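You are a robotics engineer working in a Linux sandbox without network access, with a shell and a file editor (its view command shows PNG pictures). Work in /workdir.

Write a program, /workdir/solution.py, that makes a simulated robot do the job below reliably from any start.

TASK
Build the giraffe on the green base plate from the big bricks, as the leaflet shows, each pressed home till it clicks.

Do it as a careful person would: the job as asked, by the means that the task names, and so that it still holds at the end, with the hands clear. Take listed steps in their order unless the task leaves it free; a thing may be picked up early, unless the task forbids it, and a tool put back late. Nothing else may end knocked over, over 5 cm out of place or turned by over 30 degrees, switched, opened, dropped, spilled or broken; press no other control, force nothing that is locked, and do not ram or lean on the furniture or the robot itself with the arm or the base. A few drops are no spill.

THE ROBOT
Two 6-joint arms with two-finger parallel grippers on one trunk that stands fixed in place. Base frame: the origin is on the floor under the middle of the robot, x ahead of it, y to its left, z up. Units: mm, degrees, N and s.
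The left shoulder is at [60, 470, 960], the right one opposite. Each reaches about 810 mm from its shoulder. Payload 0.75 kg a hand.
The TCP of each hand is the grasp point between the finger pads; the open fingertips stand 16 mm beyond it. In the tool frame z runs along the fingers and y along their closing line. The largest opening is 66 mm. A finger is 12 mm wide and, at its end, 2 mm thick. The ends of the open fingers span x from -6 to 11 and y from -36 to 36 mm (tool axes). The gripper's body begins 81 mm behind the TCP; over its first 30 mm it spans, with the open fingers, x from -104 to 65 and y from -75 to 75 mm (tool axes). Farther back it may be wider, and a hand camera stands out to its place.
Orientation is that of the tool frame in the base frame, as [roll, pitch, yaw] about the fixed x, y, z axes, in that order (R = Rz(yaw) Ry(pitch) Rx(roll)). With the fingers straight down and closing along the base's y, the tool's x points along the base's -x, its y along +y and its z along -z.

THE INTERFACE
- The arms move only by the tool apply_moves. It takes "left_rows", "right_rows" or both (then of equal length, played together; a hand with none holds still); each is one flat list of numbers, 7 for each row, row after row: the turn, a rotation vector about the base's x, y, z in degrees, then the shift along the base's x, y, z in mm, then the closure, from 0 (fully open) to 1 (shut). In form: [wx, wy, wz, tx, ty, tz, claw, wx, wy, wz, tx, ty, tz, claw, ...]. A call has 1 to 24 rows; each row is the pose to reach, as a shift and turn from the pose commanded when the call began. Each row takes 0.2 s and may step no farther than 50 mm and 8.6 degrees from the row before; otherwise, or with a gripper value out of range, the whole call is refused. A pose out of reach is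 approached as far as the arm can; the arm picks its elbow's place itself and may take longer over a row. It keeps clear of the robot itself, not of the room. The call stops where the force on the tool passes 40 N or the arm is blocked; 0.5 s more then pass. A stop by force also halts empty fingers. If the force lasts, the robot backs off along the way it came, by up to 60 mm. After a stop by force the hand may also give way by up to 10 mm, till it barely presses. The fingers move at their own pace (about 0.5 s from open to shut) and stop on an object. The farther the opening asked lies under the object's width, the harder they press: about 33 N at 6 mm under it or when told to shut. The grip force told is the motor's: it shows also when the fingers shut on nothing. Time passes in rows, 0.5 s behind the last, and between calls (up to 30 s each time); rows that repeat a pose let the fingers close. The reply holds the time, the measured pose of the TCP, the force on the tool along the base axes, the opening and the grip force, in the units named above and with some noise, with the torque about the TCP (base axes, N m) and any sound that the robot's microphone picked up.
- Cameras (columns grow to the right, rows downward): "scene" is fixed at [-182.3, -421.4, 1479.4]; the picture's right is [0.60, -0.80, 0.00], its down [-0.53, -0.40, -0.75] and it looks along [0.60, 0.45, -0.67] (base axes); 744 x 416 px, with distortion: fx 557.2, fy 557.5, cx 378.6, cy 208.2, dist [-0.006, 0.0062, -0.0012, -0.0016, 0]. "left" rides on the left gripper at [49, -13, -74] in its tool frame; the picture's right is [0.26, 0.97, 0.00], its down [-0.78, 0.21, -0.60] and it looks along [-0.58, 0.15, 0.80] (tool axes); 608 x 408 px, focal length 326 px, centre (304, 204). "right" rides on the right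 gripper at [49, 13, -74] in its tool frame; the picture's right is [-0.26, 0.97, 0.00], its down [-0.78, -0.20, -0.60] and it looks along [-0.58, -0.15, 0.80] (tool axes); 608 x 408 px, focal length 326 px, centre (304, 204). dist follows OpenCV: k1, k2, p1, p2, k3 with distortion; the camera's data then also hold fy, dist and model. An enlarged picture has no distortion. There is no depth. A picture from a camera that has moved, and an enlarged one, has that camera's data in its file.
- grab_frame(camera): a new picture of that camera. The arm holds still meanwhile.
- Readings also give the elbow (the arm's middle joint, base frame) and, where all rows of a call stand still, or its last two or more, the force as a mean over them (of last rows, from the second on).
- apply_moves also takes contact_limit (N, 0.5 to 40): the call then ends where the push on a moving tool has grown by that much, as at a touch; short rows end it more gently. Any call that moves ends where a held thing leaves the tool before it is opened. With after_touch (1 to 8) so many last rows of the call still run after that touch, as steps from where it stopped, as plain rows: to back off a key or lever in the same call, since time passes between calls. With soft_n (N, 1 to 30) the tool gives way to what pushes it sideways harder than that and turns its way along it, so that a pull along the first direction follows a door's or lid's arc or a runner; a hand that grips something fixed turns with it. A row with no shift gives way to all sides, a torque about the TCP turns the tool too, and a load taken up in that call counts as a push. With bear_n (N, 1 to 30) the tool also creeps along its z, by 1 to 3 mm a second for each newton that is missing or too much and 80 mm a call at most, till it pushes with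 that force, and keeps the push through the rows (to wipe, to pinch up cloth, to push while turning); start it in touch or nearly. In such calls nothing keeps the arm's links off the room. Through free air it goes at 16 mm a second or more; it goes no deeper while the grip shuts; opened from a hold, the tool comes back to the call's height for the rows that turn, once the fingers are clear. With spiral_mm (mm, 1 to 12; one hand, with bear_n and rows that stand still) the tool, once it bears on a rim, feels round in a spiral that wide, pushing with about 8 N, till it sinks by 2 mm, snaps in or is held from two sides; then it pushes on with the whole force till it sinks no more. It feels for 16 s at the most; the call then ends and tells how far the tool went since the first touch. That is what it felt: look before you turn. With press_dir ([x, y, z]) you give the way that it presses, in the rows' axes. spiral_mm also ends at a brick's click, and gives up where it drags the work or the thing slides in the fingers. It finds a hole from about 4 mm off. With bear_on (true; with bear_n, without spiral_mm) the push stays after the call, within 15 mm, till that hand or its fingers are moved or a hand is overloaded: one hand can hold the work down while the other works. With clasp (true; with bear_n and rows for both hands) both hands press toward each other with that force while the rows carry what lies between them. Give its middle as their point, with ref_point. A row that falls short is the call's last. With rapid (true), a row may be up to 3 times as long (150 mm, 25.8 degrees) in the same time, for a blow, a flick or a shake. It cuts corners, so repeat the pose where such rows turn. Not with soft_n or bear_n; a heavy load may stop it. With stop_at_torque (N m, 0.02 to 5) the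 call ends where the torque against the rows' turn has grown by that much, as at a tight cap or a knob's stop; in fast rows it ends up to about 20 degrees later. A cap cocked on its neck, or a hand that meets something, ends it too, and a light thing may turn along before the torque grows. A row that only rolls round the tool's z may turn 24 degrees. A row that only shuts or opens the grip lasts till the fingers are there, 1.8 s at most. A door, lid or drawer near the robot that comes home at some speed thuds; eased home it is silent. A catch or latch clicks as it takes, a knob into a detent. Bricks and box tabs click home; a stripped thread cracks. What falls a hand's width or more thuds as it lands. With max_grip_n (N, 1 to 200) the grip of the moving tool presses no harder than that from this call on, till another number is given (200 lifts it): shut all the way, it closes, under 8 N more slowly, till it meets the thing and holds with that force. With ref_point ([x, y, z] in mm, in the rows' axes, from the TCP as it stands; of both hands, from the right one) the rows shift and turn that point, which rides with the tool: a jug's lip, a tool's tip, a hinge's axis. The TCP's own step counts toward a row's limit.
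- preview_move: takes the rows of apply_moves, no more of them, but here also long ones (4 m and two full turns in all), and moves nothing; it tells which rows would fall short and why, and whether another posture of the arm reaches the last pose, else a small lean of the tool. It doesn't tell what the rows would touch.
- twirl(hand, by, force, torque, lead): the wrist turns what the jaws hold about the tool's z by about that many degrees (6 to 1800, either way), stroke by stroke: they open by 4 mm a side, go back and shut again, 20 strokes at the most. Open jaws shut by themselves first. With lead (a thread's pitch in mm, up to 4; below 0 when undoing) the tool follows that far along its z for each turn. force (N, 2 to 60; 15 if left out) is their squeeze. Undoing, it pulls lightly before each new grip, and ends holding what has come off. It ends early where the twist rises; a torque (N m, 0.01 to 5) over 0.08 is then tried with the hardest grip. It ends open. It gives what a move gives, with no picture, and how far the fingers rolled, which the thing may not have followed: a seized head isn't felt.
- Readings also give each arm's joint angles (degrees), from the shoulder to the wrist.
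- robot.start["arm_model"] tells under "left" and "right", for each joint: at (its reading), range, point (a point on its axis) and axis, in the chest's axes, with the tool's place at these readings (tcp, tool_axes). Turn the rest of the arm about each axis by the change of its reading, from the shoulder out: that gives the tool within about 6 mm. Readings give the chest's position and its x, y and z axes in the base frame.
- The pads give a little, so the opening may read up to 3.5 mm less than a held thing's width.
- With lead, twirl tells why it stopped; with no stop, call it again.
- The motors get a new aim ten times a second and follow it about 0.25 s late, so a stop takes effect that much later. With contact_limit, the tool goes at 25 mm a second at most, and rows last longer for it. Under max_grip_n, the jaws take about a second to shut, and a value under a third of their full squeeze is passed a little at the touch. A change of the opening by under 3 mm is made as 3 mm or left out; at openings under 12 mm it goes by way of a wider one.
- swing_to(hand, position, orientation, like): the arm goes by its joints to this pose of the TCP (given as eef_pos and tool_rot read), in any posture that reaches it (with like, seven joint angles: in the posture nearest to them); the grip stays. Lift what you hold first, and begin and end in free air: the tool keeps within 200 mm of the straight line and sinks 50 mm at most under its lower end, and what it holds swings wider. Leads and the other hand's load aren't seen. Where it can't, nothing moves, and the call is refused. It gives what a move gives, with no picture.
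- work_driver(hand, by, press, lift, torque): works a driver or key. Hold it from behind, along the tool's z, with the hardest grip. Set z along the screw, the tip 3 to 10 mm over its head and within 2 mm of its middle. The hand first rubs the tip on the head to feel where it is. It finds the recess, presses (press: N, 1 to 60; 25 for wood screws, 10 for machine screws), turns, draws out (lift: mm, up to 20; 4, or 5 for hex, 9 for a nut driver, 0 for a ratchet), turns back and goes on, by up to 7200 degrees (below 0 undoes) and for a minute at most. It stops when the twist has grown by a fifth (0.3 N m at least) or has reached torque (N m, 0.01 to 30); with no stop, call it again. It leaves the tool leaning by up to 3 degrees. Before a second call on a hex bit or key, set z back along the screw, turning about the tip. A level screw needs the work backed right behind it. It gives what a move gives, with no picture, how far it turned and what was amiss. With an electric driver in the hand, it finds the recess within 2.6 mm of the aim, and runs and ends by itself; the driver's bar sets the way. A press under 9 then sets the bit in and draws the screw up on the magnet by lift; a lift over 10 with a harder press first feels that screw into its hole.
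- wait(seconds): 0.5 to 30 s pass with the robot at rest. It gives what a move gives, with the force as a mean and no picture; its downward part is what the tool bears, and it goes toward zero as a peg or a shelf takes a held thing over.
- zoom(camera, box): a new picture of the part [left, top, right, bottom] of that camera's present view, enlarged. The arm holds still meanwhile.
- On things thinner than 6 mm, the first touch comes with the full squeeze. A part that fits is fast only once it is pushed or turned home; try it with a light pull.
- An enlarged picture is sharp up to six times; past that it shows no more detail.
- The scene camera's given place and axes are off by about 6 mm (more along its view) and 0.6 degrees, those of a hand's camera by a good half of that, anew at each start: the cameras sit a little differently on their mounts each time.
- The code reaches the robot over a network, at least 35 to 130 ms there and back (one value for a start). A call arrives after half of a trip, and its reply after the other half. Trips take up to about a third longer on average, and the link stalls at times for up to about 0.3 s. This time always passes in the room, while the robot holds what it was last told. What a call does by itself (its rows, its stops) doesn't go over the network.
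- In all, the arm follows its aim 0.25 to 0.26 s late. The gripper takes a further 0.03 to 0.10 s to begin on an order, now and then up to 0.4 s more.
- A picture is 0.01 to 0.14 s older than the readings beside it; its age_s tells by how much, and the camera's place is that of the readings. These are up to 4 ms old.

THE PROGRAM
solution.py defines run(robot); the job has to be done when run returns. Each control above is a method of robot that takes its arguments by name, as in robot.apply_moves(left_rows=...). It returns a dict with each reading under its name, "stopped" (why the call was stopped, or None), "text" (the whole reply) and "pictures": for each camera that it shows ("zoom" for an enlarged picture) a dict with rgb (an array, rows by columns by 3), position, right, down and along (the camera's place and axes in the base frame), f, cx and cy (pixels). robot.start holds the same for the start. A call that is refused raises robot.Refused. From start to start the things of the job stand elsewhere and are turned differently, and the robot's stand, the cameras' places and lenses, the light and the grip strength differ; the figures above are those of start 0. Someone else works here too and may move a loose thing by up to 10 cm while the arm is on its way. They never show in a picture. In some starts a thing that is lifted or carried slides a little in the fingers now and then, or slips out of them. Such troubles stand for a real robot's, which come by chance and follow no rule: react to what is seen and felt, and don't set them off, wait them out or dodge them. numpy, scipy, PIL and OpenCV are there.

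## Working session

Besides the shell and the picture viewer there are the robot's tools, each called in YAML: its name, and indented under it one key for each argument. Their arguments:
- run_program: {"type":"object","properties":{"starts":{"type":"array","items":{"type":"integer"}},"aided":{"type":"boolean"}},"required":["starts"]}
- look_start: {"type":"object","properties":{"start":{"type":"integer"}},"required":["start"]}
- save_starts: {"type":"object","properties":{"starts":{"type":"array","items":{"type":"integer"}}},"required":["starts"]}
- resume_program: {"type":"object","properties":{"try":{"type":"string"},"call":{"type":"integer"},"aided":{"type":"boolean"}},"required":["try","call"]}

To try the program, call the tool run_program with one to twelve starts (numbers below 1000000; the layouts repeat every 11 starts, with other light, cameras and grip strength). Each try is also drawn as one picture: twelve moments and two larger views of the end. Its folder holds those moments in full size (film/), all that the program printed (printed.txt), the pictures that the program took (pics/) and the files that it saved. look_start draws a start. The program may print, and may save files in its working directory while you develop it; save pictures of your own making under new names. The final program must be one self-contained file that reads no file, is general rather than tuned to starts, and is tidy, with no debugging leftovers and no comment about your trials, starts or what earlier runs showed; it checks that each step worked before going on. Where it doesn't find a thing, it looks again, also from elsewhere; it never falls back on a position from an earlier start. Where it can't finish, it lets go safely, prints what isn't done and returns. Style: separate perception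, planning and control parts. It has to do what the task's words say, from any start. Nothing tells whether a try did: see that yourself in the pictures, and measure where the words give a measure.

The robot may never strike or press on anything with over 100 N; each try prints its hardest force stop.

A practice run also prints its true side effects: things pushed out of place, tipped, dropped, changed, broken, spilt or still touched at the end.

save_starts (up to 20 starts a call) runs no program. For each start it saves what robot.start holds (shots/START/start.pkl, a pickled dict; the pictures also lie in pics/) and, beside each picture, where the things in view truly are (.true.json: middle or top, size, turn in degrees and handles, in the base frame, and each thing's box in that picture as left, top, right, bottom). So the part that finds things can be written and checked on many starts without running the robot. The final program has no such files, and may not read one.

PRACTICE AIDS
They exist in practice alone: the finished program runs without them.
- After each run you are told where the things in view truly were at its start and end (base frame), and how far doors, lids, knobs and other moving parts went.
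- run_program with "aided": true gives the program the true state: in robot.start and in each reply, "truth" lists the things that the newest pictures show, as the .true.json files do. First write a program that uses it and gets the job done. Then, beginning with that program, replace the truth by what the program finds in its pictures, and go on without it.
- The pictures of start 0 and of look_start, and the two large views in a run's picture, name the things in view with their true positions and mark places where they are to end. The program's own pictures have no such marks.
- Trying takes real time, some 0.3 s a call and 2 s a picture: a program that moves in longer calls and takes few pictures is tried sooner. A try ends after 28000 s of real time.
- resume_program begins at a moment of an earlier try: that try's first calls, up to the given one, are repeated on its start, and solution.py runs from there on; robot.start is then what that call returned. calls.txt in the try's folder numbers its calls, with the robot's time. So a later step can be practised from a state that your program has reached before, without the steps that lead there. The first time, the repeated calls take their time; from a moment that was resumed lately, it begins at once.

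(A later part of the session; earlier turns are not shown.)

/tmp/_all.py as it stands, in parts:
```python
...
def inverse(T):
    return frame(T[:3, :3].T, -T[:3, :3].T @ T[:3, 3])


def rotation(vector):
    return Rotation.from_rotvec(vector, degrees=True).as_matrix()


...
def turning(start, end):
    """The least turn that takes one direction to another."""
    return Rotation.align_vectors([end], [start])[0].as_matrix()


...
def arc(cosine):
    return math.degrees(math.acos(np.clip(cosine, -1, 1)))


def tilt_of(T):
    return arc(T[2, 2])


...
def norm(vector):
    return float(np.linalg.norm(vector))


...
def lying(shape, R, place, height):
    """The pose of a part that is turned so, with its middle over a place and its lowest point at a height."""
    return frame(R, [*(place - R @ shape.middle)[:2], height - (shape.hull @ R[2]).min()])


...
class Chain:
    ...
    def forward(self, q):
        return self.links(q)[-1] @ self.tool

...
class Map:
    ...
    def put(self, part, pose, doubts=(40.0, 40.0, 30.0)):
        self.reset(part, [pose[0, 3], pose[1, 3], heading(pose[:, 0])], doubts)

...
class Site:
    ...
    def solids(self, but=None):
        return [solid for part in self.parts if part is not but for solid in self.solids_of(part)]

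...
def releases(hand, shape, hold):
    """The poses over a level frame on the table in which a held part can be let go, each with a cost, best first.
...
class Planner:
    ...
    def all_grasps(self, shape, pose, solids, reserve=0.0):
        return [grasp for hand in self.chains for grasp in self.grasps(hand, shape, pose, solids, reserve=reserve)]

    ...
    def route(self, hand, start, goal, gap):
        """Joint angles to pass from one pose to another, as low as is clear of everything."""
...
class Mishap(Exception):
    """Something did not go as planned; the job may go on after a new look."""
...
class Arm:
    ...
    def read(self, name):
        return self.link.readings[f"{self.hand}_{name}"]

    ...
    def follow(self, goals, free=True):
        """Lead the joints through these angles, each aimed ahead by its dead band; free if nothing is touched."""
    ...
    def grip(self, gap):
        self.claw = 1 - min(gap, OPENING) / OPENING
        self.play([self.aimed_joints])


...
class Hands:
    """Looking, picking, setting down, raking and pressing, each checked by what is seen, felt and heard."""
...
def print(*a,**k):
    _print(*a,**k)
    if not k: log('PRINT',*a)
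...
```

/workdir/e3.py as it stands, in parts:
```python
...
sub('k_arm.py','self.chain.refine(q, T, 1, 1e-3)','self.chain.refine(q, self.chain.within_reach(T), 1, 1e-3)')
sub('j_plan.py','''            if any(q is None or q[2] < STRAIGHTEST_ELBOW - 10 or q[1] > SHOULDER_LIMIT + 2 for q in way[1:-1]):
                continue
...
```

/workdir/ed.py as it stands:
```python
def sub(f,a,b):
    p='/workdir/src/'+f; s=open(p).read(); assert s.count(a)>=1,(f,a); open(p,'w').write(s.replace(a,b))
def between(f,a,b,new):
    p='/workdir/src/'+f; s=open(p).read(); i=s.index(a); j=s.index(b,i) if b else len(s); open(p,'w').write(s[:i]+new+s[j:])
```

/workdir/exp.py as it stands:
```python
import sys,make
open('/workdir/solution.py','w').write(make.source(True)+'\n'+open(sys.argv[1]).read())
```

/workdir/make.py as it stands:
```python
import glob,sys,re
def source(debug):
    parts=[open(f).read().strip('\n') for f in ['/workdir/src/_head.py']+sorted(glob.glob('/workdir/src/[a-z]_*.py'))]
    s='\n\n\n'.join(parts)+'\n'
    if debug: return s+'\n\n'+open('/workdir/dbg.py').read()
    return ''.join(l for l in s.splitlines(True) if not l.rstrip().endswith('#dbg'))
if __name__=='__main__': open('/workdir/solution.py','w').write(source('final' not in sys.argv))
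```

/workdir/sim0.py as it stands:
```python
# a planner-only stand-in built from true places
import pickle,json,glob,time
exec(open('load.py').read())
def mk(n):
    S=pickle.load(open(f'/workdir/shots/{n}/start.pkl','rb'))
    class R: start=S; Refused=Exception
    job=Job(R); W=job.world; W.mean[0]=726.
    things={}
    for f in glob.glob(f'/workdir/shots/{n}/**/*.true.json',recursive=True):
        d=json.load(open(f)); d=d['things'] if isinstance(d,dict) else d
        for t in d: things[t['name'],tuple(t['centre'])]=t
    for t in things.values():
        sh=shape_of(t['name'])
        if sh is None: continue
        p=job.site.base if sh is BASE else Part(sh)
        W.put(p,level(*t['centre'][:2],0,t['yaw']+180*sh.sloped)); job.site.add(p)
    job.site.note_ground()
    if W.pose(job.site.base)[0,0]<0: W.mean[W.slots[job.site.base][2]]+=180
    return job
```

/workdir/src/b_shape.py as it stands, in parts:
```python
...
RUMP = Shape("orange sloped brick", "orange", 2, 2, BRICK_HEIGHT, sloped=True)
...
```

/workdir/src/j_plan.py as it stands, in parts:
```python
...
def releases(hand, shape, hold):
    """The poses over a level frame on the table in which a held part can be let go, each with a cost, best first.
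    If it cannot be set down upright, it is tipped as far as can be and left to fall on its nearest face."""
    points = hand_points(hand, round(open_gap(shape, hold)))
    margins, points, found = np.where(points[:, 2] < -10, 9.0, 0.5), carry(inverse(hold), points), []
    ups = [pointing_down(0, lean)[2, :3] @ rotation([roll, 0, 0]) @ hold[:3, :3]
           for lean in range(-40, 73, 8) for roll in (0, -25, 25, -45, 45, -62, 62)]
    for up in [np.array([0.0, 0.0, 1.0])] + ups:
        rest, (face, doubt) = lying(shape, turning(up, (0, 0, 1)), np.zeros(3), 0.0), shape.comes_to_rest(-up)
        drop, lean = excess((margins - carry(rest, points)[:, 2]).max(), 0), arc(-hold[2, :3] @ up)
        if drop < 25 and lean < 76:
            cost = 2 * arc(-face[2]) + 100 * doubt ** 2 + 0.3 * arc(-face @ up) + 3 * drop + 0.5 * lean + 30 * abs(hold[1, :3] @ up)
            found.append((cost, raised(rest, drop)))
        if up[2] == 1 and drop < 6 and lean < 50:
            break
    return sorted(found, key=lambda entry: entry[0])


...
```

```bash
kill 7458; sleep 1; cd /workdir; cat /tmp/bash_jobs.1000/39a5bb4fed74/stdout; (timeout 200 python -u t47.py > /tmp/t47.out 2>&1); cat /tmp/t47.out
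```

```text
import make
_src=make.source(True); open('/tmp/_all.py','w').write(_src)
exec(compile(_src,'/tmp/_all.py','exec'))
0 slope 0 10 ['r lean 1 -> lean 0 tilt 140 drop 0 face [-0.6  0.   0.8] d 0.00', 'r lean 1 -> lean 0 tilt 140 drop 0 face [-0.6  0.   0.8] d 0.00', 'r lean 1 -> lean 0 tilt 140 drop 0 face [-0.6  0.   0.8] d 0.00', 'r lean 1 -> lean 0 tilt 140 drop 0 face [-0.6  0.   0.8] d 0.00', 'r lean 1 -> lean 0 tilt 140 drop 0 face [-0.6  0.   0.8] d 0.00']
0 slope 70 9 ['r lean 1 -> lean 0 tilt 140 drop 0 face [-0.6  0.   0.8] d 0.00', 'r lean 1 -> lean 0 tilt 140 drop 0 face [-0.6  0.   0.8] d 0.00', 'r lean 1 -> lean 0 tilt 140 drop 0 face [-0.6  0.   0.8] d 0.00', 'r lean 1 -> lean 0 tilt 140 drop 0 face [-0.6  0.   0.8] d 0.00', 'r lean 1 -> lean 0 tilt 140 drop 0 face [-0.6  0.   0.8] d 0.00']
0 slope 150 8 ['r lean 39 -> lean 60 tilt 43 drop 4 face [ 0.  0. -1.] d 0.54']
0 slope 250 5 ['r lean 29 -> lean 60 tilt 53 drop 2 face [ 0.  0. -1.] d 0.76']
0 back 0 7 ['r lean 20 -> lean 48 tilt 22 drop 0 face [ 0.  0. -1.] d 0.25']
0 back 70 7 ['l lean 20 -> lean 48 tilt 22 drop 0 face [ 0.  0. -1.] d 0.25']
0 back 150 5 ['r lean 0 -> lean 53 tilt 42 drop 0 face [ 0.  0. -1.] d 0.50']
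0 back 250 6 ['r lean 10 -> lean 40 tilt 40 drop 0 face [ 0.  0. -1.] d 0.51']
0 side 0 5 ['l lean 20 -> lean 48 tilt 22 drop 0 face [ 0.  0. -1.] d 0.25']
0 side 70 5 ['r lean 10 -> lean 40 tilt 40 drop 0 face [ 0.  0. -1.] d 0.51']
0 side 150 6 ['r lean 10 -> lean 40 tilt 40 drop 0 face [ 0.  0. -1.] d 0.51']
0 side 250 6 ['r lean 20 -> lean 48 tilt 22 drop 0 face [ 0.  0. -1.] d 0.25']
```

```bash
cd /workdir && cat > t48.py <<'E'
exec(open('sim0.py').read())
job=mk(0); W=job.world; site=job.site; P=job.planner
part=[p for p in site.loose if p.shape is RUMP][0]
p0=W.pose(part)[:3,3].copy(); print(p0)
for yaw in (0,70):
    pose=lying(RUMP,rotation([0,0,yaw])@turning((-0.66,0,0.75),(0,0,-1)),p0,W.table)
    part.fallen=pose; W.put(part,pose)
    gs=P.all_grasps(RUMP,pose,site.solids(but=part))
    print('yaw',yaw,len(gs))
    for g in sorted(gs,key=lambda g:g.cost+min([math.inf]+[c for c,_ in releases(g.hand,RUMP,g.hold)])):
        r=releases(g.hand,RUMP,g.hold); T=pose@inverse(g.hold)
        print(g.hand,round(g.cost),'lean',round(180-tilt_of(T)),'x',T[:3,0].round(1),[(round(c),round(tilt_of(x))) for c,x in r[:3]])
E
timeout 300 python -u t48.py
```

```text
[ 286. -103.  726.]
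yaw 0 20
right 1 lean 1 x [-1.  0.  0.] [(283, 140), (289, 148), (290, 132)]
right 9 lean 9 x [-1.   0.  -0.2] [(286, 130), (288, 138), (292, 146)]
right 210 lean 39 x [ 0.8 -0.   0.6] [(86, 44), (90, 43), (100, 51)]
right 179 lean 29 x [ 0.9 -0.   0.5] [(117, 53), (120, 54), (133, 46)]
right 11 lean 11 x [-1.   0.   0.2] [(285, 150), (287, 142), (292, 158)]
right 140 lean 19 x [ 0.9 -0.   0.3] [(168, 55), (169, 51), (173, 59)]
right 21 lean 21 x [ 0.9  0.  -0.4] [(288, 160), (290, 152), (292, 144)]
right 21 lean 21 x [-0.9  0.   0.4] [(288, 160), (290, 152), (292, 144)]
right 31 lean 31 x [ 0.9  0.  -0.5] [(291, 170), (293, 162), (295, 154)]
right 31 lean 31 x [-0.9  0.   0.5] [(291, 170), (293, 162), (295, 154)]
right 41 lean 11 x [ 1.   0.  -0.2] [(285, 150), (287, 142), (292, 158)]
right 41 lean 41 x [ 0.8  0.  -0.7] [(294, 180), (296, 172), (298, 164)]
right 41 lean 41 x [-0.8  0.   0.7] [(294, 180), (296, 172), (298, 164)]
right 255 lean 49 x [-0.7  0.  -0.8] [(88, 50), (109, 50), (109, 50)]
right 64 lean 1 x [ 1.  0. -0.] [(283, 140), (289, 148), (290, 132)]
right 53 lean 51 x [ 0.6  0.  -0.8] [(299, 170), (299, 178), (301, 174)]
right 64 lean 19 x [-0.9  0.  -0.3] [(289, 120), (291, 128), (292, 136)]
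right 200 lean 39 x [-0.8  0.  -0.6] [(155, 59), (155, 59), (182, 65)]
right 92 lean 9 x [ 1.  -0.   0.2] [(286, 130), (288, 138), (292, 146)]
right 136 lean 29 x [-0.9  0.  -0.5] [(292, 110), (294, 118), (295, 126)]
yaw 70 13
right 102 lean 19 x [0.3 0.9 0.3] [(168, 55), (169, 51), (173, 59)]
right 1 lean 1 x [-0.3 -0.9  0. ] [(283, 140), (289, 148), (290, 132)]
right 11 lean 11 x [-0.3 -0.9  0.2] [(285, 150), (287, 142), (292, 158)]
right 12 lean 9 x [-0.3 -0.9 -0.2] [(286, 130), (288, 138), (292, 146)]
left 21 lean 21 x [ 0.3  0.9 -0.4] [(288, 160), (290, 152), (292, 144)]
left 21 lean 21 x [-0.3 -0.9  0.4] [(288, 160), (290, 152), (292, 144)]
right 21 lean 21 x [-0.3 -0.9  0.4] [(288, 160), (290, 152), (292, 144)]
left 31 lean 31 x [ 0.3  0.8 -0.5] [(291, 170), (293, 162), (295, 154)]
left 31 lean 31 x [-0.3 -0.8  0.5] [(291, 170), (293, 162), (295, 154)]
right 31 lean 31 x [-0.3 -0.8  0.5] [(291, 170), (293, 162), (295, 154)]
left 41 lean 41 x [ 0.3  0.7 -0.7] [(294, 180), (296, 172), (298, 164)]
right 48 lean 19 x [-0.3 -0.9 -0.3] [(289, 120), (291, 128), (292, 136)]
right 61 lean 9 x [0.3 0.9 0.2] [(286, 130), (288, 138), (292, 146)]
```

```bash
cd /workdir && python - <<'E'
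from ed import *
sub('j_plan.py','cost = 2 * arc(-face[2])','cost = 3 * arc(-face[2])')
E
python make.py; sed -i "s/for name,down in .*/for name,down in (('slope',(-0.66,0,0.75)),):/" t47.py; timeout 500 python -u t47.py
```

```text
0 slope 0 8 ['r lean 39 -> lean 60 tilt 43 drop 4 face [ 0.  0. -1.] d 0.54']
0 slope 70 4 ['r lean 19 -> lean 67 tilt 55 drop 15 face [ 0.  0. -1.] d 0.83']
0 slope 150 8 ['r lean 39 -> lean 60 tilt 43 drop 4 face [ 0.  0. -1.] d 0.54']
0 slope 250 5 ['r lean 29 -> lean 60 tilt 53 drop 2 face [ 0.  0. -1.] d 0.76']
3 slope 0 6 ['r lean 39 -> lean 56 tilt 44 drop 3 face [ 0.  0. -1.] d 0.59']
3 slope 70 5 ['r lean 19 -> lean 64 tilt 56 drop 14 face [ 0.  0. -1.] d 0.90']
3 slope 150 6 ['r lean 39 -> lean 56 tilt 44 drop 3 face [ 0.  0. -1.] d 0.59']
3 slope 250 11 ['l lean 39 -> lean 56 tilt 44 drop 3 face [ 0.  0. -1.] d 0.59']
6 slope 0 13 ['l lean 39 -> lean 56 tilt 44 drop 3 face [ 0.  0. -1.] d 0.59']
6 slope 70 10 ['r lean 29 -> lean 60 tilt 53 drop 2 face [ 0.  0. -1.] d 0.76']
6 slope 150 32 ['l lean 11 -> lean 0 tilt 150 drop 0 face [-0.6  0.   0.8] d 0.00', 'l lean 1 -> lean 0 tilt 140 drop 0 face [-0.6  0.   0.8] d 0.00', 'l lean 1 -> lean 0 tilt 140 drop 0 face [-0.6  0.   0.8] d 0.00', 'l lean 1 -> lean 0 tilt 140 drop 0 face [-0.6  0.   0.8] d 0.00', 'l lean 1 -> lean 0 tilt 140 drop 0 face [-0.6  0.   0.8] d 0.00']
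6 slope 250 11 ['l lean 39 -> lean 56 tilt 44 drop 3 face [ 0.  0. -1.] d 0.59']
9 slope 0 6 ['r lean 29 -> lean 64 tilt 46 drop 16 face [ 0.  0. -1.] d 0.63']
9 slope 70 4 ['r lean 19 -> lean 67 tilt 55 drop 15 face [ 0.  0. -1.] d 0.83']
9 slope 150 5 ['r lean 29 -> lean 64 tilt 46 drop 16 face [ 0.  0. -1.] d 0.63']
9 slope 250 10 ['r lean 1 -> lean 0 tilt 140 drop 0 face [-0.6  0.   0.8] d 0.00', 'l lean 21 -> lean 67 tilt 59 drop 11 face [ 0.  0. -1.] d 0.89']
```

```bash
cd /workdir && cat dbg.py && cat show.sh && cat > x_slope.py <<'E'
_move=Hands.move
_X={'rng':None,'n':0}
def _slipping_move(self,hand,T):
    arm=self.arms[hand]
    if _X['rng'] is None:
        _X['rng']=np.random.default_rng(int(abs(self.link.robot.start['left_eef_pos'][0]*1000+self.link.robot.start['right_eef_pos'][1]*10)))
    load=self.site.load
    if load and load.hand==hand and load.shape is RUMP and _X['n']<3 and tilt_of(load.origin)<5 and len(self.site.built)==5:
        _X['n']+=1
        way=self.planner.route(hand,arm.pose,T,arm.gap)
        qs=[arm.joints]+way
        L=np.cumsum([0]+[norm((arm.chain.forward(a)-arm.chain.forward(b))[:3,3])+1e-6 for a,b in zip(qs,qs[1:])])
        s=L[-1]*_X['rng'].uniform(0.1,0.6); i=int(np.searchsorted(L,s))
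        q=qs[i-1]+(qs[i]-qs[i-1])*(s-L[i-1])/(L[i]-L[i-1])
        arm.follow(qs[1:i]+[q])
        print('INJECT drop',self.site.load.shape.name,'at',arm.pose[:3,3].round(),'of',round(s),round(L[-1]))
        arm.grip(arm.gap+12); arm.grip(0)
        raise Mishap('held thing left the tool')
    _move(self,hand,T)
Hands.move=_slipping_move
E
python exp.py x_slope.py
```

```text
# development hooks, appended to the program for practice runs only
import sys as _sys, pickle as _pickle, atexit as _atexit, time as _time, os as _os
np.set_printoptions(linewidth=200,suppress=True,precision=2)
_D={'log':[],'n':0,'truth':{},'out':None,'t':0,'pic':0}
def log(*a):
    if _D['out']: print(f"[{len(_D['log'])}]",*a,file=_D['out'],flush=True)
_print=print
def print(*a,**k):
    _print(*a,**k)
    if not k: log('PRINT',*a)
def shape_of(name):
    if 'base' in name: return BASE
    if 'building' in name: return CAP
    if 'sloped' in name: return RUMP
    if 'six' in name: return BODY
    if 'three' in name: return HEAD
    if 'brick' in name: return {'b':BROWN,'y':YELLOW,'o':ORANGE}[name[0]]
def begin(robot):
    _D['out']=open('out.txt','w'); _D['t']=_time.time(); record('start',{},robot.start); _D['log'].clear(); _D['start']={k:v for k,v in robot.start.items()}
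    _atexit.register(end)
def end():
    log('real time',round(_time.time()-_D['t']),'cpu',round(_time.process_time())); _pickle.dump((_D['start'],_D['log']),open('log.pkl','wb'))
def record(name,kw,r):
    _D['log'].append((name,kw,{k:v for k,v in r.items() if k!='pictures'}))
    if r.get('truth') and r.get('pictures'): _D['truth']=r['truth']
    if name in('apply_moves','swing_to'):
        ex=[l for l in r['text'].split('\n') if not l.startswith(('left','right','t:','chest','stops so far'))]
        if ex or r['stopped']: log('   !!',r['stopped'],ex)
def truth(shape,pose):
    L=[t for t in _D['truth'] if shape_of(t['name']) is shape]
    if not L: return ''
    t=min(L,key=lambda t:norm(pose[:2,3]-t['centre'][:2]))
    return f"err {pose[:2,3]-t['centre'][:2]} {wrap(heading(pose[:,0])-t['yaw']-180*shape.sloped,shape.period):.1f}"
def draw(view,model,pose,img=None,col=(255,0,255),others=()):
    img=view.rgb.copy() if img is None else img
    if pose is None: return img
    idx=model.visible(view,pose,others)
    for u,v in view.project(carry(pose,model.points[idx])): img[int(round(v)),int(round(u))]=col
    return img
def dump(shot,items,tag=''):
    if not _D['out']: return
    img=shot.view.rgb.copy()
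    for m,P,o in items: img=draw(shot.view,m,P,img,others=o)
    _os.makedirs('v',exist_ok=True); cv2.imwrite(f"v/{len(_D['log']):04d}{tag}.jpg",img[...,::-1],[cv2.IMWRITE_JPEG_QUALITY,90])
#!/bin/bash
# short digest of a try's log
grep -v "examine\|route\|entered\|offset?\|in hand\|  base 0\|   at \|  gap\|push\|grasp miss" $1/out.txt | cut -c1-${2:-130}
```

run_program:
  starts: [39,52,53,33,35,37,40]
  aided: true

```text
start 39: the program ran to its end; ended at 797 s after 588 calls; force stops 0; side effects: none; picture: runs/026_start39/film.png
truly, at the start (base frame, mm): green base plate middle [402.0, 198.0, 735.0], turned -175.0 degrees; brown two-by-two brick middle [319.0, 311.0, 742.0], turned -81.0 degrees; brown two-by-two brick middle [526.0, 53.0, 742.0], turned -84.0 degrees; yellow two-by-two brick middle [452.0, 108.0, 742.0], turned 83.0 degrees; yellow two-by-two brick middle [584.0, 195.0, 742.0], turned -89.0 degrees; yellow two-by-six brick middle [513.0, 249.0, 742.0], turned 82.0 degrees; orange two-by-two sloped brick middle [444.0, 20.0, 742.0], turned -126.0 degrees; orange two-by-two brick middle [291.0, 216.0, 742.0], turned -84.0 degrees; yellow two-by-two brick middle [389.0, -86.0, 742.0], turned 117.0 degrees; orange two-by-two brick middle [539.0, -33.0, 742.0], turned 73.0 degrees; yellow two-by-three brick middle [368.0, 112.0, 742.0], turned -2.0 degrees; brown two-by-two building plate middle [506.0, 359.0, 735.0], turned 98.0 degrees; electric cross screwdriver middle [418.0, 489.0, 889.0], turned 0.0 degrees; way bar (green end pushed in: it drives in; red: o middle [418.0, 484.0, 838.0], slid to 5.0 (shut -5.0, open 5.0); cross screwdriver middle [501.0, 490.0, 831.0], turned 0.0 degrees; electric cross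 screwdriver shaft middle [417.0, 490.0, 785.0], turned to -0.0 degrees (shut 0.0, open 360.0)
truly, at the end (base frame, mm): green base plate middle [395.0, 205.0, 735.0], turned -175.0 degrees; brown two-by-two brick middle [363.0, 202.0, 748.0], turned 5.0 degrees; brown two-by-two brick middle [427.0, 207.0, 748.0], turned -85.0 degrees; yellow two-by-two brick middle [363.0, 202.0, 767.0], turned 5.0 degrees; yellow two-by-two brick middle [427.0, 207.0, 767.0], turned -85.0 degrees; yellow two-by-six brick middle [395.0, 205.0, 787.0], turned 5.0 degrees; orange two-by-two sloped brick middle [363.0, 202.0, 806.0], turned -176.0 degrees; orange two-by-two brick middle [427.0, 207.0, 806.0], turned -85.0 degrees; yellow two-by-two brick middle [427.0, 207.0, 825.0], turned 95.0 degrees; orange two-by-two brick middle [427.0, 208.0, 844.0], turned 5.0 degrees; yellow two-by-three brick middle [435.0, 209.0, 863.0], turned -175.0 degrees; brown two-by-two building plate middle [427.0, 208.0, 876.0], turned -85.0 degrees; electric cross screwdriver middle [418.0, 489.0, 889.0], turned 0.0 degrees; cross screwdriver middle [501.0, 490.0, 831.0], turned 0.0 degrees; tool block middle [460.0, 490.0, 765.0], turned 0.0 degrees
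truly, parts that move: way bar (green end pushed in: it drives in; red: o slides from -5 (shut) to 5 (open) mm: 5 at the start, 5 to 5 on the way, 5 at the end; electric cross screwdriver shaft turns from 0 (shut) to 360 (open) degrees: -0 at the start, -0 to -0 on the way, -0 at the end
INJECT drop orange sloped brick at [445.  26. 793.] of 16 32
Step 6: held thing left the tool.
INJECT drop orange sloped brick at [424. 112. 831.] of 71 162
Step 6: held thing left the tool.
INJECT drop orange sloped brick at [435. 103. 811.] of 16 157
Step 6: held thing left the tool.
The giraffe is built.

start 52: the program ran to its end; ended at 880 s after 677 calls; force stops 0; side effects: none; picture: runs/026_start52/film.png
truly, at the start (base frame, mm): green base plate middle [450.0, 157.0, 735.0], turned -30.0 degrees; brown two-by-two brick middle [453.0, 394.0, 742.0], turned -88.0 degrees; brown two-by-two brick middle [371.0, 46.0, 742.0], turned -101.0 degrees; yellow two-by-two brick middle [622.0, 70.0, 742.0], turned 70.0 degrees; yellow two-by-two brick middle [452.0, 287.0, 742.0], turned -90.0 degrees; yellow two-by-six brick middle [538.0, 341.0, 742.0], turned 56.0 degrees; orange two-by-two sloped brick middle [579.0, 126.0, 742.0], turned -96.0 degrees; orange two-by-two brick middle [332.0, 268.0, 742.0], turned -66.0 degrees; yellow two-by-two brick middle [522.0, -58.0, 742.0], turned 72.0 degrees; orange two-by-two brick middle [458.0, -99.0, 742.0], turned 81.0 degrees; yellow two-by-three brick middle [641.0, -46.0, 742.0], turned 162.0 degrees; brown two-by-two building plate middle [376.0, 397.0, 735.0], turned 105.0 degrees; electric cross screwdriver middle [418.0, 489.0, 889.0], turned 0.0 degrees; way bar (green end pushed in: it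 drives in; red: o middle [418.0, 484.0, 838.0], slid to 5.0 (shut -5.0, open 5.0); cross screwdriver middle [501.0, 490.0, 831.0], turned 0.0 degrees; electric cross screwdriver shaft middle [418.0, 490.0, 785.0], turned to -0.0 degrees (shut 0.0, open 360.0)
truly, at the end (base frame, mm): green base plate middle [447.0, 162.0, 735.0], turned -29.0 degrees; brown two-by-two brick middle [475.0, 147.0, 748.0], turned -29.0 degrees; brown two-by-two brick middle [418.0, 177.0, 748.0], turned -119.0 degrees; yellow two-by-two brick middle [475.0, 147.0, 767.0], turned 61.0 degrees; yellow two-by-two brick middle [418.0, 177.0, 767.0], turned -119.0 degrees; yellow two-by-six brick middle [447.0, 162.0, 787.0], turned 151.0 degrees; orange two-by-two sloped brick middle [419.0, 178.0, 806.0], turned 152.0 degrees; orange two-by-two brick middle [475.0, 147.0, 806.0], turned -119.0 degrees; yellow two-by-two brick middle [475.0, 147.0, 825.0], turned 61.0 degrees; orange two-by-two brick middle [475.0, 147.0, 844.0], turned -29.0 degrees; yellow two-by-three brick middle [482.0, 144.0, 863.0], turned 152.0 degrees; brown two-by-two building plate middle [475.0, 148.0, 876.0], turned 151.0 degrees; electric cross screwdriver middle [418.0, 489.0, 889.0], turned 0.0 degrees; way bar (green end pushed in: it drives in; red: o middle [418.0, 484.0, 838.0], slid to 5.0 (shut -5.0, open 5.0); cross screwdriver middle [501.0, 490.0, 831.0], turned 0.0 degrees; electric cross screwdriver shaft middle [418.0, 490.0, 785.0], turned to -0.0 degrees (shut 0.0, open 360.0)
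truly, parts that move: way bar (green end pushed in: it drives in; red: o slides from -5 (shut) to 5 (open) mm: 5 at the start, 5 to 5 on the way, 5 at the end; electric cross screwdriver shaft turns from 0 (shut) to 360 (open) degrees: -0 at the start, -0 to -0 on the way, -0 at the end
INJECT drop orange sloped brick at [565. 170. 792.] of 31 69
Step 6: held thing left the tool.
INJECT drop orange sloped brick at [551. 196. 794.] of 35 67
Step 6: held thing left the tool.
INJECT drop orange sloped brick at [567. 210. 794.] of 9 28
Step 6: held thing left the tool.
The giraffe is built.

start 53: the program ran to its end; ended at 727 s after 549 calls; force stops 0; side effects: none; picture: runs/026_start53/film.png
truly, at the start (base frame, mm): green base plate middle [457.0, 28.0, 735.0], turned -111.0 degrees; brown two-by-two brick middle [443.0, 253.0, 742.0], turned -58.0 degrees; brown two-by-two brick middle [324.0, -45.0, 742.0], turned -89.0 degrees; yellow two-by-two brick middle [485.0, -102.0, 742.0], turned 69.0 degrees; yellow two-by-two brick middle [330.0, 112.0, 742.0], turned -65.0 degrees; yellow two-by-six brick middle [539.0, 185.0, 742.0], turned 119.0 degrees; orange two-by-two sloped brick middle [433.0, -96.0, 742.0], turned -90.0 degrees; orange two-by-two brick middle [255.0, 103.0, 742.0], turned -73.0 degrees; yellow two-by-two brick middle [574.0, -54.0, 742.0], turned 59.0 degrees; orange two-by-two brick middle [391.0, -158.0, 742.0], turned 117.0 degrees; yellow two-by-three brick middle [562.0, -130.0, 742.0], turned 47.0 degrees; brown two-by-two building plate middle [362.0, 193.0, 735.0], turned 117.0 degrees; electric cross screwdriver middle [368.0, 389.0, 889.0], turned 0.0 degrees; way bar (green end pushed in: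 it drives in; red: o middle [368.0, 384.0, 838.0], slid to 5.0 (shut -5.0, open 5.0); cross screwdriver middle [451.0, 390.0, 831.0], turned 0.0 degrees; electric cross screwdriver shaft middle [368.0, 390.0, 785.0], turned to -0.0 degrees (shut 0.0, open 360.0)
truly, at the end (base frame, mm): green base plate middle [427.0, 59.0, 735.0], turned -110.0 degrees; brown two-by-two brick middle [438.0, 89.0, 748.0], turned -20.0 degrees; brown two-by-two brick middle [416.0, 29.0, 748.0], turned -110.0 degrees; yellow two-by-two brick middle [438.0, 89.0, 767.0], turned 70.0 degrees; yellow two-by-two brick middle [416.0, 29.0, 767.0], turned -110.0 degrees; yellow two-by-six brick middle [427.0, 59.0, 787.0], turned 70.0 degrees; orange two-by-two sloped brick middle [416.0, 29.0, 806.0], turned -110.0 degrees; orange two-by-two brick middle [438.0, 89.0, 806.0], turned -110.0 degrees; yellow two-by-two brick middle [438.0, 89.0, 825.0], turned 70.0 degrees; orange two-by-two brick middle [438.0, 89.0, 844.0], turned 70.0 degrees; yellow two-by-three brick middle [441.0, 96.0, 863.0], turned 70.0 degrees; brown two-by-two building plate middle [438.0, 89.0, 876.0], turned -20.0 degrees; electric cross screwdriver middle [368.0, 389.0, 889.0], turned 0.0 degrees; way bar (green end pushed in: it drives in; red: o middle [368.0, 384.0, 838.0], slid to 5.0 (shut -5.0, open 5.0); cross screwdriver middle [451.0, 390.0, 831.0], turned 0.0 degrees; electric cross screwdriver shaft middle [368.0, 390.0, 785.0], turned to -0.0 degrees (shut 0.0, open 360.0)
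truly, parts that move: way bar (green end pushed in: it drives in; red: o slides from -5 (shut) to 5 (open) mm: 5 at the start, 5 to 5 on the way, 5 at the end; electric cross screwdriver shaft turns from 0 (shut) to 360 (open) degrees: -0 at the start, -0 to -0 on the way, -0 at the end
INJECT drop orange sloped brick at [415. -81. 794.] of 19 124
Step 6: held thing left the tool.
INJECT drop orange sloped brick at [369. -57. 795.] of 47 126
Step 6: held thing left the tool.
INJECT drop orange sloped brick at [337. -62. 795.] of 22 63
Step 6: held thing left the tool.
The giraffe is built.

start 33: the program ran to its end; ended at 758 s after 555 calls; force stops 0; side effects: none; picture: runs/026_start33/film.png
truly, at the start (base frame, mm): green base plate middle [291.0, 4.0, 735.0], turned 171.0 degrees; brown two-by-two brick middle [409.0, 267.0, 742.0], turned -54.0 degrees; brown two-by-two brick middle [429.0, -48.0, 742.0], turned -115.0 degrees; yellow two-by-two brick middle [512.0, -45.0, 742.0], turned 98.0 degrees; yellow two-by-two brick middle [293.0, 111.0, 742.0], turned -122.0 degrees; yellow two-by-six brick middle [506.0, 256.0, 742.0], turned 76.0 degrees; orange two-by-two sloped brick middle [286.0, -103.0, 742.0], turned -68.0 degrees; orange two-by-two brick middle [411.0, 152.0, 742.0], turned -65.0 degrees; yellow two-by-two brick middle [491.0, -198.0, 742.0], turned 54.0 degrees; orange two-by-two brick middle [312.0, -170.0, 742.0], turned 69.0 degrees; yellow two-by-three brick middle [419.0, 31.0, 742.0], turned -167.0 degrees; brown two-by-two building plate middle [253.0, 265.0, 735.0], turned 81.0 degrees; electric cross screwdriver middle [368.0, 389.0, 889.0], turned 0.0 degrees; way bar (green end pushed in: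 it drives in; red: o middle [368.0, 384.0, 838.0], slid to 5.0 (shut -5.0, open 5.0); cross screwdriver middle [451.0, 390.0, 831.0], turned 0.0 degrees; electric cross screwdriver shaft middle [368.0, 390.0, 785.0], turned to -0.0 degrees (shut 0.0, open 360.0)
truly, at the end (base frame, mm): green base plate middle [276.0, 15.0, 735.0], turned 172.0 degrees; brown two-by-two brick middle [244.0, 19.0, 748.0], turned 172.0 degrees; brown two-by-two brick middle [308.0, 10.0, 748.0], turned 172.0 degrees; yellow two-by-two brick middle [308.0, 10.0, 825.0], turned 82.0 degrees; yellow two-by-two brick middle [244.0, 19.0, 767.0], turned 82.0 degrees; yellow two-by-six brick middle [276.0, 15.0, 787.0], turned 172.0 degrees; orange two-by-two sloped brick middle [244.0, 19.0, 806.0], turned 172.0 degrees; orange two-by-two brick middle [308.0, 10.0, 806.0], turned -98.0 degrees; yellow two-by-two brick middle [308.0, 10.0, 767.0], turned -8.0 degrees; orange two-by-two brick middle [308.0, 10.0, 844.0], turned 82.0 degrees; yellow two-by-three brick middle [316.0, 9.0, 863.0], turned 173.0 degrees; brown two-by-two building plate middle [308.0, 10.0, 876.0], turned 82.0 degrees; electric cross screwdriver middle [368.0, 389.0, 889.0], turned 0.0 degrees; way bar (green end pushed in: it drives in; red: o middle [368.0, 384.0, 838.0], slid to 5.0 (shut -5.0, open 5.0); cross screwdriver middle [451.0, 390.0, 831.0], turned 0.0 degrees; electric cross screwdriver shaft middle [368.0, 390.0, 785.0], turned to -0.0 degrees (shut 0.0, open 360.0)
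truly, parts that move: way bar (green end pushed in: it drives in; red: o slides from -5 (shut) to 5 (open) mm: 5 at the start, 5 to 5 on the way, 5 at the end; electric cross screwdriver shaft turns from 0 (shut) to 360 (open) degrees: -0 at the start, -0 to -0 on the way, -0 at the end
Step 2: the base plate is not where it was.
Step 3: the base plate is not where it was.
INJECT drop orange sloped brick at [274. -49. 842.] of 97 169
Step 6: held thing left the tool.
INJECT drop orange sloped brick at [264. -41. 841.] of 74 129
Step 6: held thing left the tool.
INJECT drop orange sloped brick at [281. -95. 821.] of 24 164
Step 6: held thing left the tool.
The giraffe is built.

start 35: the program ran to its end; ended at 816 s after 619 calls; force stops 0; side effects: none; picture: runs/026_start35/film.png
truly, at the start (base frame, mm): green base plate middle [406.0, 101.0, 735.0], turned 126.0 degrees; brown two-by-two brick middle [453.0, 344.0, 742.0], turned -89.0 degrees; brown two-by-two brick middle [387.0, -23.0, 742.0], turned -51.0 degrees; yellow two-by-two brick middle [556.0, -47.0, 742.0], turned 111.0 degrees; yellow two-by-two brick middle [563.0, 134.0, 742.0], turned -88.0 degrees; yellow two-by-six brick middle [547.0, 280.0, 742.0], turned 118.0 degrees; orange two-by-two sloped brick middle [408.0, -85.0, 742.0], turned -82.0 degrees; orange two-by-two brick middle [366.0, 246.0, 742.0], turned -70.0 degrees; yellow two-by-two brick middle [572.0, -114.0, 742.0], turned 66.0 degrees; orange two-by-two brick middle [424.0, -138.0, 742.0], turned 75.0 degrees; yellow two-by-three brick middle [533.0, 17.0, 742.0], turned 45.0 degrees; brown two-by-two building plate middle [459.0, 242.0, 735.0], turned 119.0 degrees; electric cross screwdriver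 middle [418.0, 439.0, 889.0], turned 0.0 degrees; way bar (green end pushed in: it drives in; red: o middle [418.0, 434.0, 838.0], slid to 5.0 (shut -5.0, open 5.0); cross screwdriver middle [501.0, 440.0, 831.0], turned 0.0 degrees; electric cross screwdriver shaft middle [418.0, 440.0, 785.0], turned to -0.0 degrees (shut 0.0, open 360.0)
truly, at the end (base frame, mm): green base plate middle [403.0, 109.0, 735.0], turned 126.0 degrees; brown two-by-two brick middle [384.0, 134.0, 748.0], turned -54.0 degrees; brown two-by-two brick middle [422.0, 83.0, 748.0], turned -144.0 degrees; yellow two-by-two brick middle [422.0, 83.0, 767.0], turned 126.0 degrees; yellow two-by-two brick middle [384.0, 134.0, 767.0], turned -144.0 degrees; yellow two-by-six brick middle [403.0, 109.0, 787.0], turned 126.0 degrees; orange two-by-two sloped brick middle [384.0, 134.0, 806.0], turned 126.0 degrees; orange two-by-two brick middle [422.0, 83.0, 806.0], turned -144.0 degrees; yellow two-by-two brick middle [422.0, 83.0, 825.0], turned 36.0 degrees; orange two-by-two brick middle [422.0, 83.0, 844.0], turned 36.0 degrees; yellow two-by-three brick middle [426.0, 76.0, 863.0], turned 126.0 degrees; brown two-by-two building plate middle [422.0, 83.0, 876.0], turned 36.0 degrees; electric cross screwdriver middle [418.0, 439.0, 889.0], turned 0.0 degrees; way bar (green end pushed in: it drives in; red: o middle [418.0, 434.0, 838.0], slid to 5.0 (shut -5.0, open 5.0); cross screwdriver middle [501.0, 440.0, 831.0], turned 0.0 degrees; electric cross screwdriver shaft middle [418.0, 440.0, 785.0], turned to -0.0 degrees (shut 0.0, open 360.0)
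truly, parts that move: way bar (green end pushed in: it drives in; red: o slides from -5 (shut) to 5 (open) mm: 5 at the start, 5 to 5 on the way, 5 at the end; electric cross screwdriver shaft turns from 0 (shut) to 360 (open) degrees: -0 at the start, -0 to -0 on the way, -0 at the end
INJECT drop orange sloped brick at [389. -35. 795.] of 52 106
Step 6: held thing left the tool.
INJECT drop orange sloped brick at [371. -39. 797.] of 20 48
Step 6: held thing left the tool.
INJECT drop orange sloped brick at [373. -26. 798.] of 22 43
Step 6: held thing left the tool.
The giraffe is built.

start 37: the program ran to its end; ended at 739 s after 551 calls; force stops 0; side effects: none; picture: runs/026_start37/film.png
truly, at the start (base frame, mm): green base plate middle [440.0, 115.0, 735.0], turned -80.0 degrees; brown two-by-two brick middle [513.0, 343.0, 742.0], turned -114.0 degrees; brown two-by-two brick middle [318.0, 51.0, 742.0], turned -109.0 degrees; yellow two-by-two brick middle [546.0, -9.0, 742.0], turned 79.0 degrees; yellow two-by-two brick middle [376.0, 232.0, 742.0], turned -72.0 degrees; yellow two-by-six brick middle [562.0, 235.0, 742.0], turned 103.0 degrees; orange two-by-two sloped brick middle [446.0, -46.0, 742.0], turned -72.0 degrees; orange two-by-two brick middle [490.0, 219.0, 742.0], turned -99.0 degrees; yellow two-by-two brick middle [509.0, -107.0, 742.0], turned 83.0 degrees; orange two-by-two brick middle [558.0, 57.0, 742.0], turned 109.0 degrees; yellow two-by-three brick middle [287.0, 151.0, 742.0], turned 4.0 degrees; brown two-by-two building plate middle [288.0, 290.0, 735.0], turned 103.0 degrees; electric cross screwdriver middle [418.0, 489.0, 889.0], turned 0.0 degrees; cross screwdriver middle [501.0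, 490.0, 831.0], turned 0.0 degrees; electric cross screwdriver shaft middle [417.0, 490.0, 785.0], turned to -0.0 degrees (shut 0.0, open 360.0); tool block middle [460.0, 490.0, 765.0], turned 0.0 degrees
truly, at the end (base frame, mm): green base plate middle [435.0, 125.0, 735.0], turned -81.0 degrees; brown two-by-two brick middle [430.0, 157.0, 748.0], turned -81.0 degrees; brown two-by-two brick middle [440.0, 94.0, 748.0], turned 99.0 degrees; yellow two-by-two brick middle [440.0, 94.0, 825.0], turned 9.0 degrees; yellow two-by-two brick middle [430.0, 157.0, 767.0], turned -171.0 degrees; yellow two-by-six brick middle [435.0, 125.0, 787.0], turned -81.0 degrees; orange two-by-two sloped brick middle [430.0, 157.0, 806.0], turned 99.0 degrees; orange two-by-two brick middle [440.0, 94.0, 806.0], turned 99.0 degrees; yellow two-by-two brick middle [440.0, 94.0, 767.0], turned -81.0 degrees; orange two-by-two brick middle [440.0, 94.0, 844.0], turned -171.0 degrees; yellow two-by-three brick middle [441.0, 86.0, 863.0], turned -81.0 degrees; brown two-by-two building plate middle [440.0, 94.0, 876.0], turned 99.0 degrees; electric cross screwdriver middle [418.0, 489.0, 889.0], turned 0.0 degrees; cross screwdriver middle [501.0, 490.0, 831.0], turned 0.0 degrees
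truly, parts that move: electric cross screwdriver shaft turns from 0 (shut) to 360 (open) degrees: -0 at the start, -0 to -0 on the way, -0 at the end; way bar (green end pushed in: it drives in; red: o slides from -5 (shut) to 5 (open) mm: 5 at the start, 5 to 5 on the way, 5 at the end
INJECT drop orange sloped brick at [416. -22. 793.] of 28 83
Step 6: held thing left the tool.
INJECT drop orange sloped brick at [406. -12. 795.] of 11 75
Step 6: held thing left the tool.
INJECT drop orange sloped brick at [390.  -5. 793.] of 16 87
Step 6: held thing left the tool.
The giraffe is built.

start 40: the program ran to its end; ended at 910 s after 613 calls; force stops 0; side effects: none; picture: runs/026_start40/film.png
truly, at the start (base frame, mm): green base plate middle [459.0, 70.0, 735.0], turned 60.0 degrees; brown two-by-two brick middle [461.0, 321.0, 742.0], turned -91.0 degrees; brown two-by-two brick middle [357.0, -83.0, 742.0], turned -88.0 degrees; yellow two-by-two brick middle [541.0, -52.0, 742.0], turned 89.0 degrees; yellow two-by-two brick middle [481.0, 222.0, 742.0], turned -110.0 degrees; yellow two-by-six brick middle [548.0, 250.0, 742.0], turned 88.0 degrees; orange two-by-two sloped brick middle [430.0, -62.0, 742.0], turned -120.0 degrees; orange two-by-two brick middle [303.0, 206.0, 742.0], turned -102.0 degrees; yellow two-by-two brick middle [536.0, -114.0, 742.0], turned 77.0 degrees; orange two-by-two brick middle [351.0, 6.0, 742.0], turned 108.0 degrees; yellow two-by-three brick middle [308.0, 130.0, 742.0], turned -28.0 degrees; brown two-by-two building plate middle [343.0, 310.0, 735.0], turned 83.0 degrees; electric cross screwdriver middle [418.0, 439.0, 889.0], turned 0.0 degrees; way bar (green end pushed in: it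 drives in; red: o middle [418.0, 434.0, 838.0], slid to 5.0 (shut -5.0, open 5.0); cross screwdriver middle [501.0, 440.0, 831.0], turned 0.0 degrees; electric cross screwdriver shaft middle [418.0, 440.0, 785.0], turned to -0.0 degrees (shut 0.0, open 360.0)
truly, at the end (base frame, mm): green base plate middle [454.0, 73.0, 735.0], turned 61.0 degrees; brown two-by-two brick middle [438.0, 45.0, 748.0], turned -29.0 degrees; brown two-by-two brick middle [469.0, 101.0, 748.0], turned -119.0 degrees; yellow two-by-two brick middle [469.0, 101.0, 767.0], turned 151.0 degrees; yellow two-by-two brick middle [438.0, 45.0, 767.0], turned 151.0 degrees; yellow two-by-six brick middle [454.0, 73.0, 787.0], turned 61.0 degrees; orange two-by-two sloped brick middle [422.0, 262.0, 736.0], turned -29.0 degrees; orange two-by-two brick middle [303.0, 206.0, 742.0], turned -102.0 degrees; yellow two-by-two brick middle [536.0, -114.0, 742.0], turned 77.0 degrees; orange two-by-two brick middle [351.0, 6.0, 742.0], turned 108.0 degrees; yellow two-by-three brick middle [308.0, 130.0, 742.0], turned -28.0 degrees; brown two-by-two building plate middle [343.0, 310.0, 735.0], turned 83.0 degrees; electric cross screwdriver middle [418.0, 439.0, 889.0], turned 0.0 degrees; way bar (green end pushed in: it drives in; red: o middle [418.0, 434.0, 838.0], slid to 5.0 (shut -5.0, open 5.0); cross screwdriver middle [501.0, 440.0, 831.0], turned 0.0 degrees; electric cross screwdriver shaft middle [418.0, 440.0, 785.0], turned to -0.0 degrees (shut 0.0, open 360.0)
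truly, parts that move: way bar (green end pushed in: it drives in; red: o slides from -5 (shut) to 5 (open) mm: 5 at the start, 5 to 5 on the way, 5 at the end; electric cross screwdriver shaft turns from 0 (shut) to 360 (open) degrees: -0 at the start, -0 to -0 on the way, -0 at the end
INJECT drop orange sloped brick at [385.  -5. 795.] of 67 173
Step 6: held thing left the tool.
Not finished: the orange sloped brick could not be put on. Still to be put on: orange sloped brick, orange 2x2 brick, yellow 2x2 brick, orange 2x2 brick, yellow 2x3 brick, brown 2x2 plate.
```

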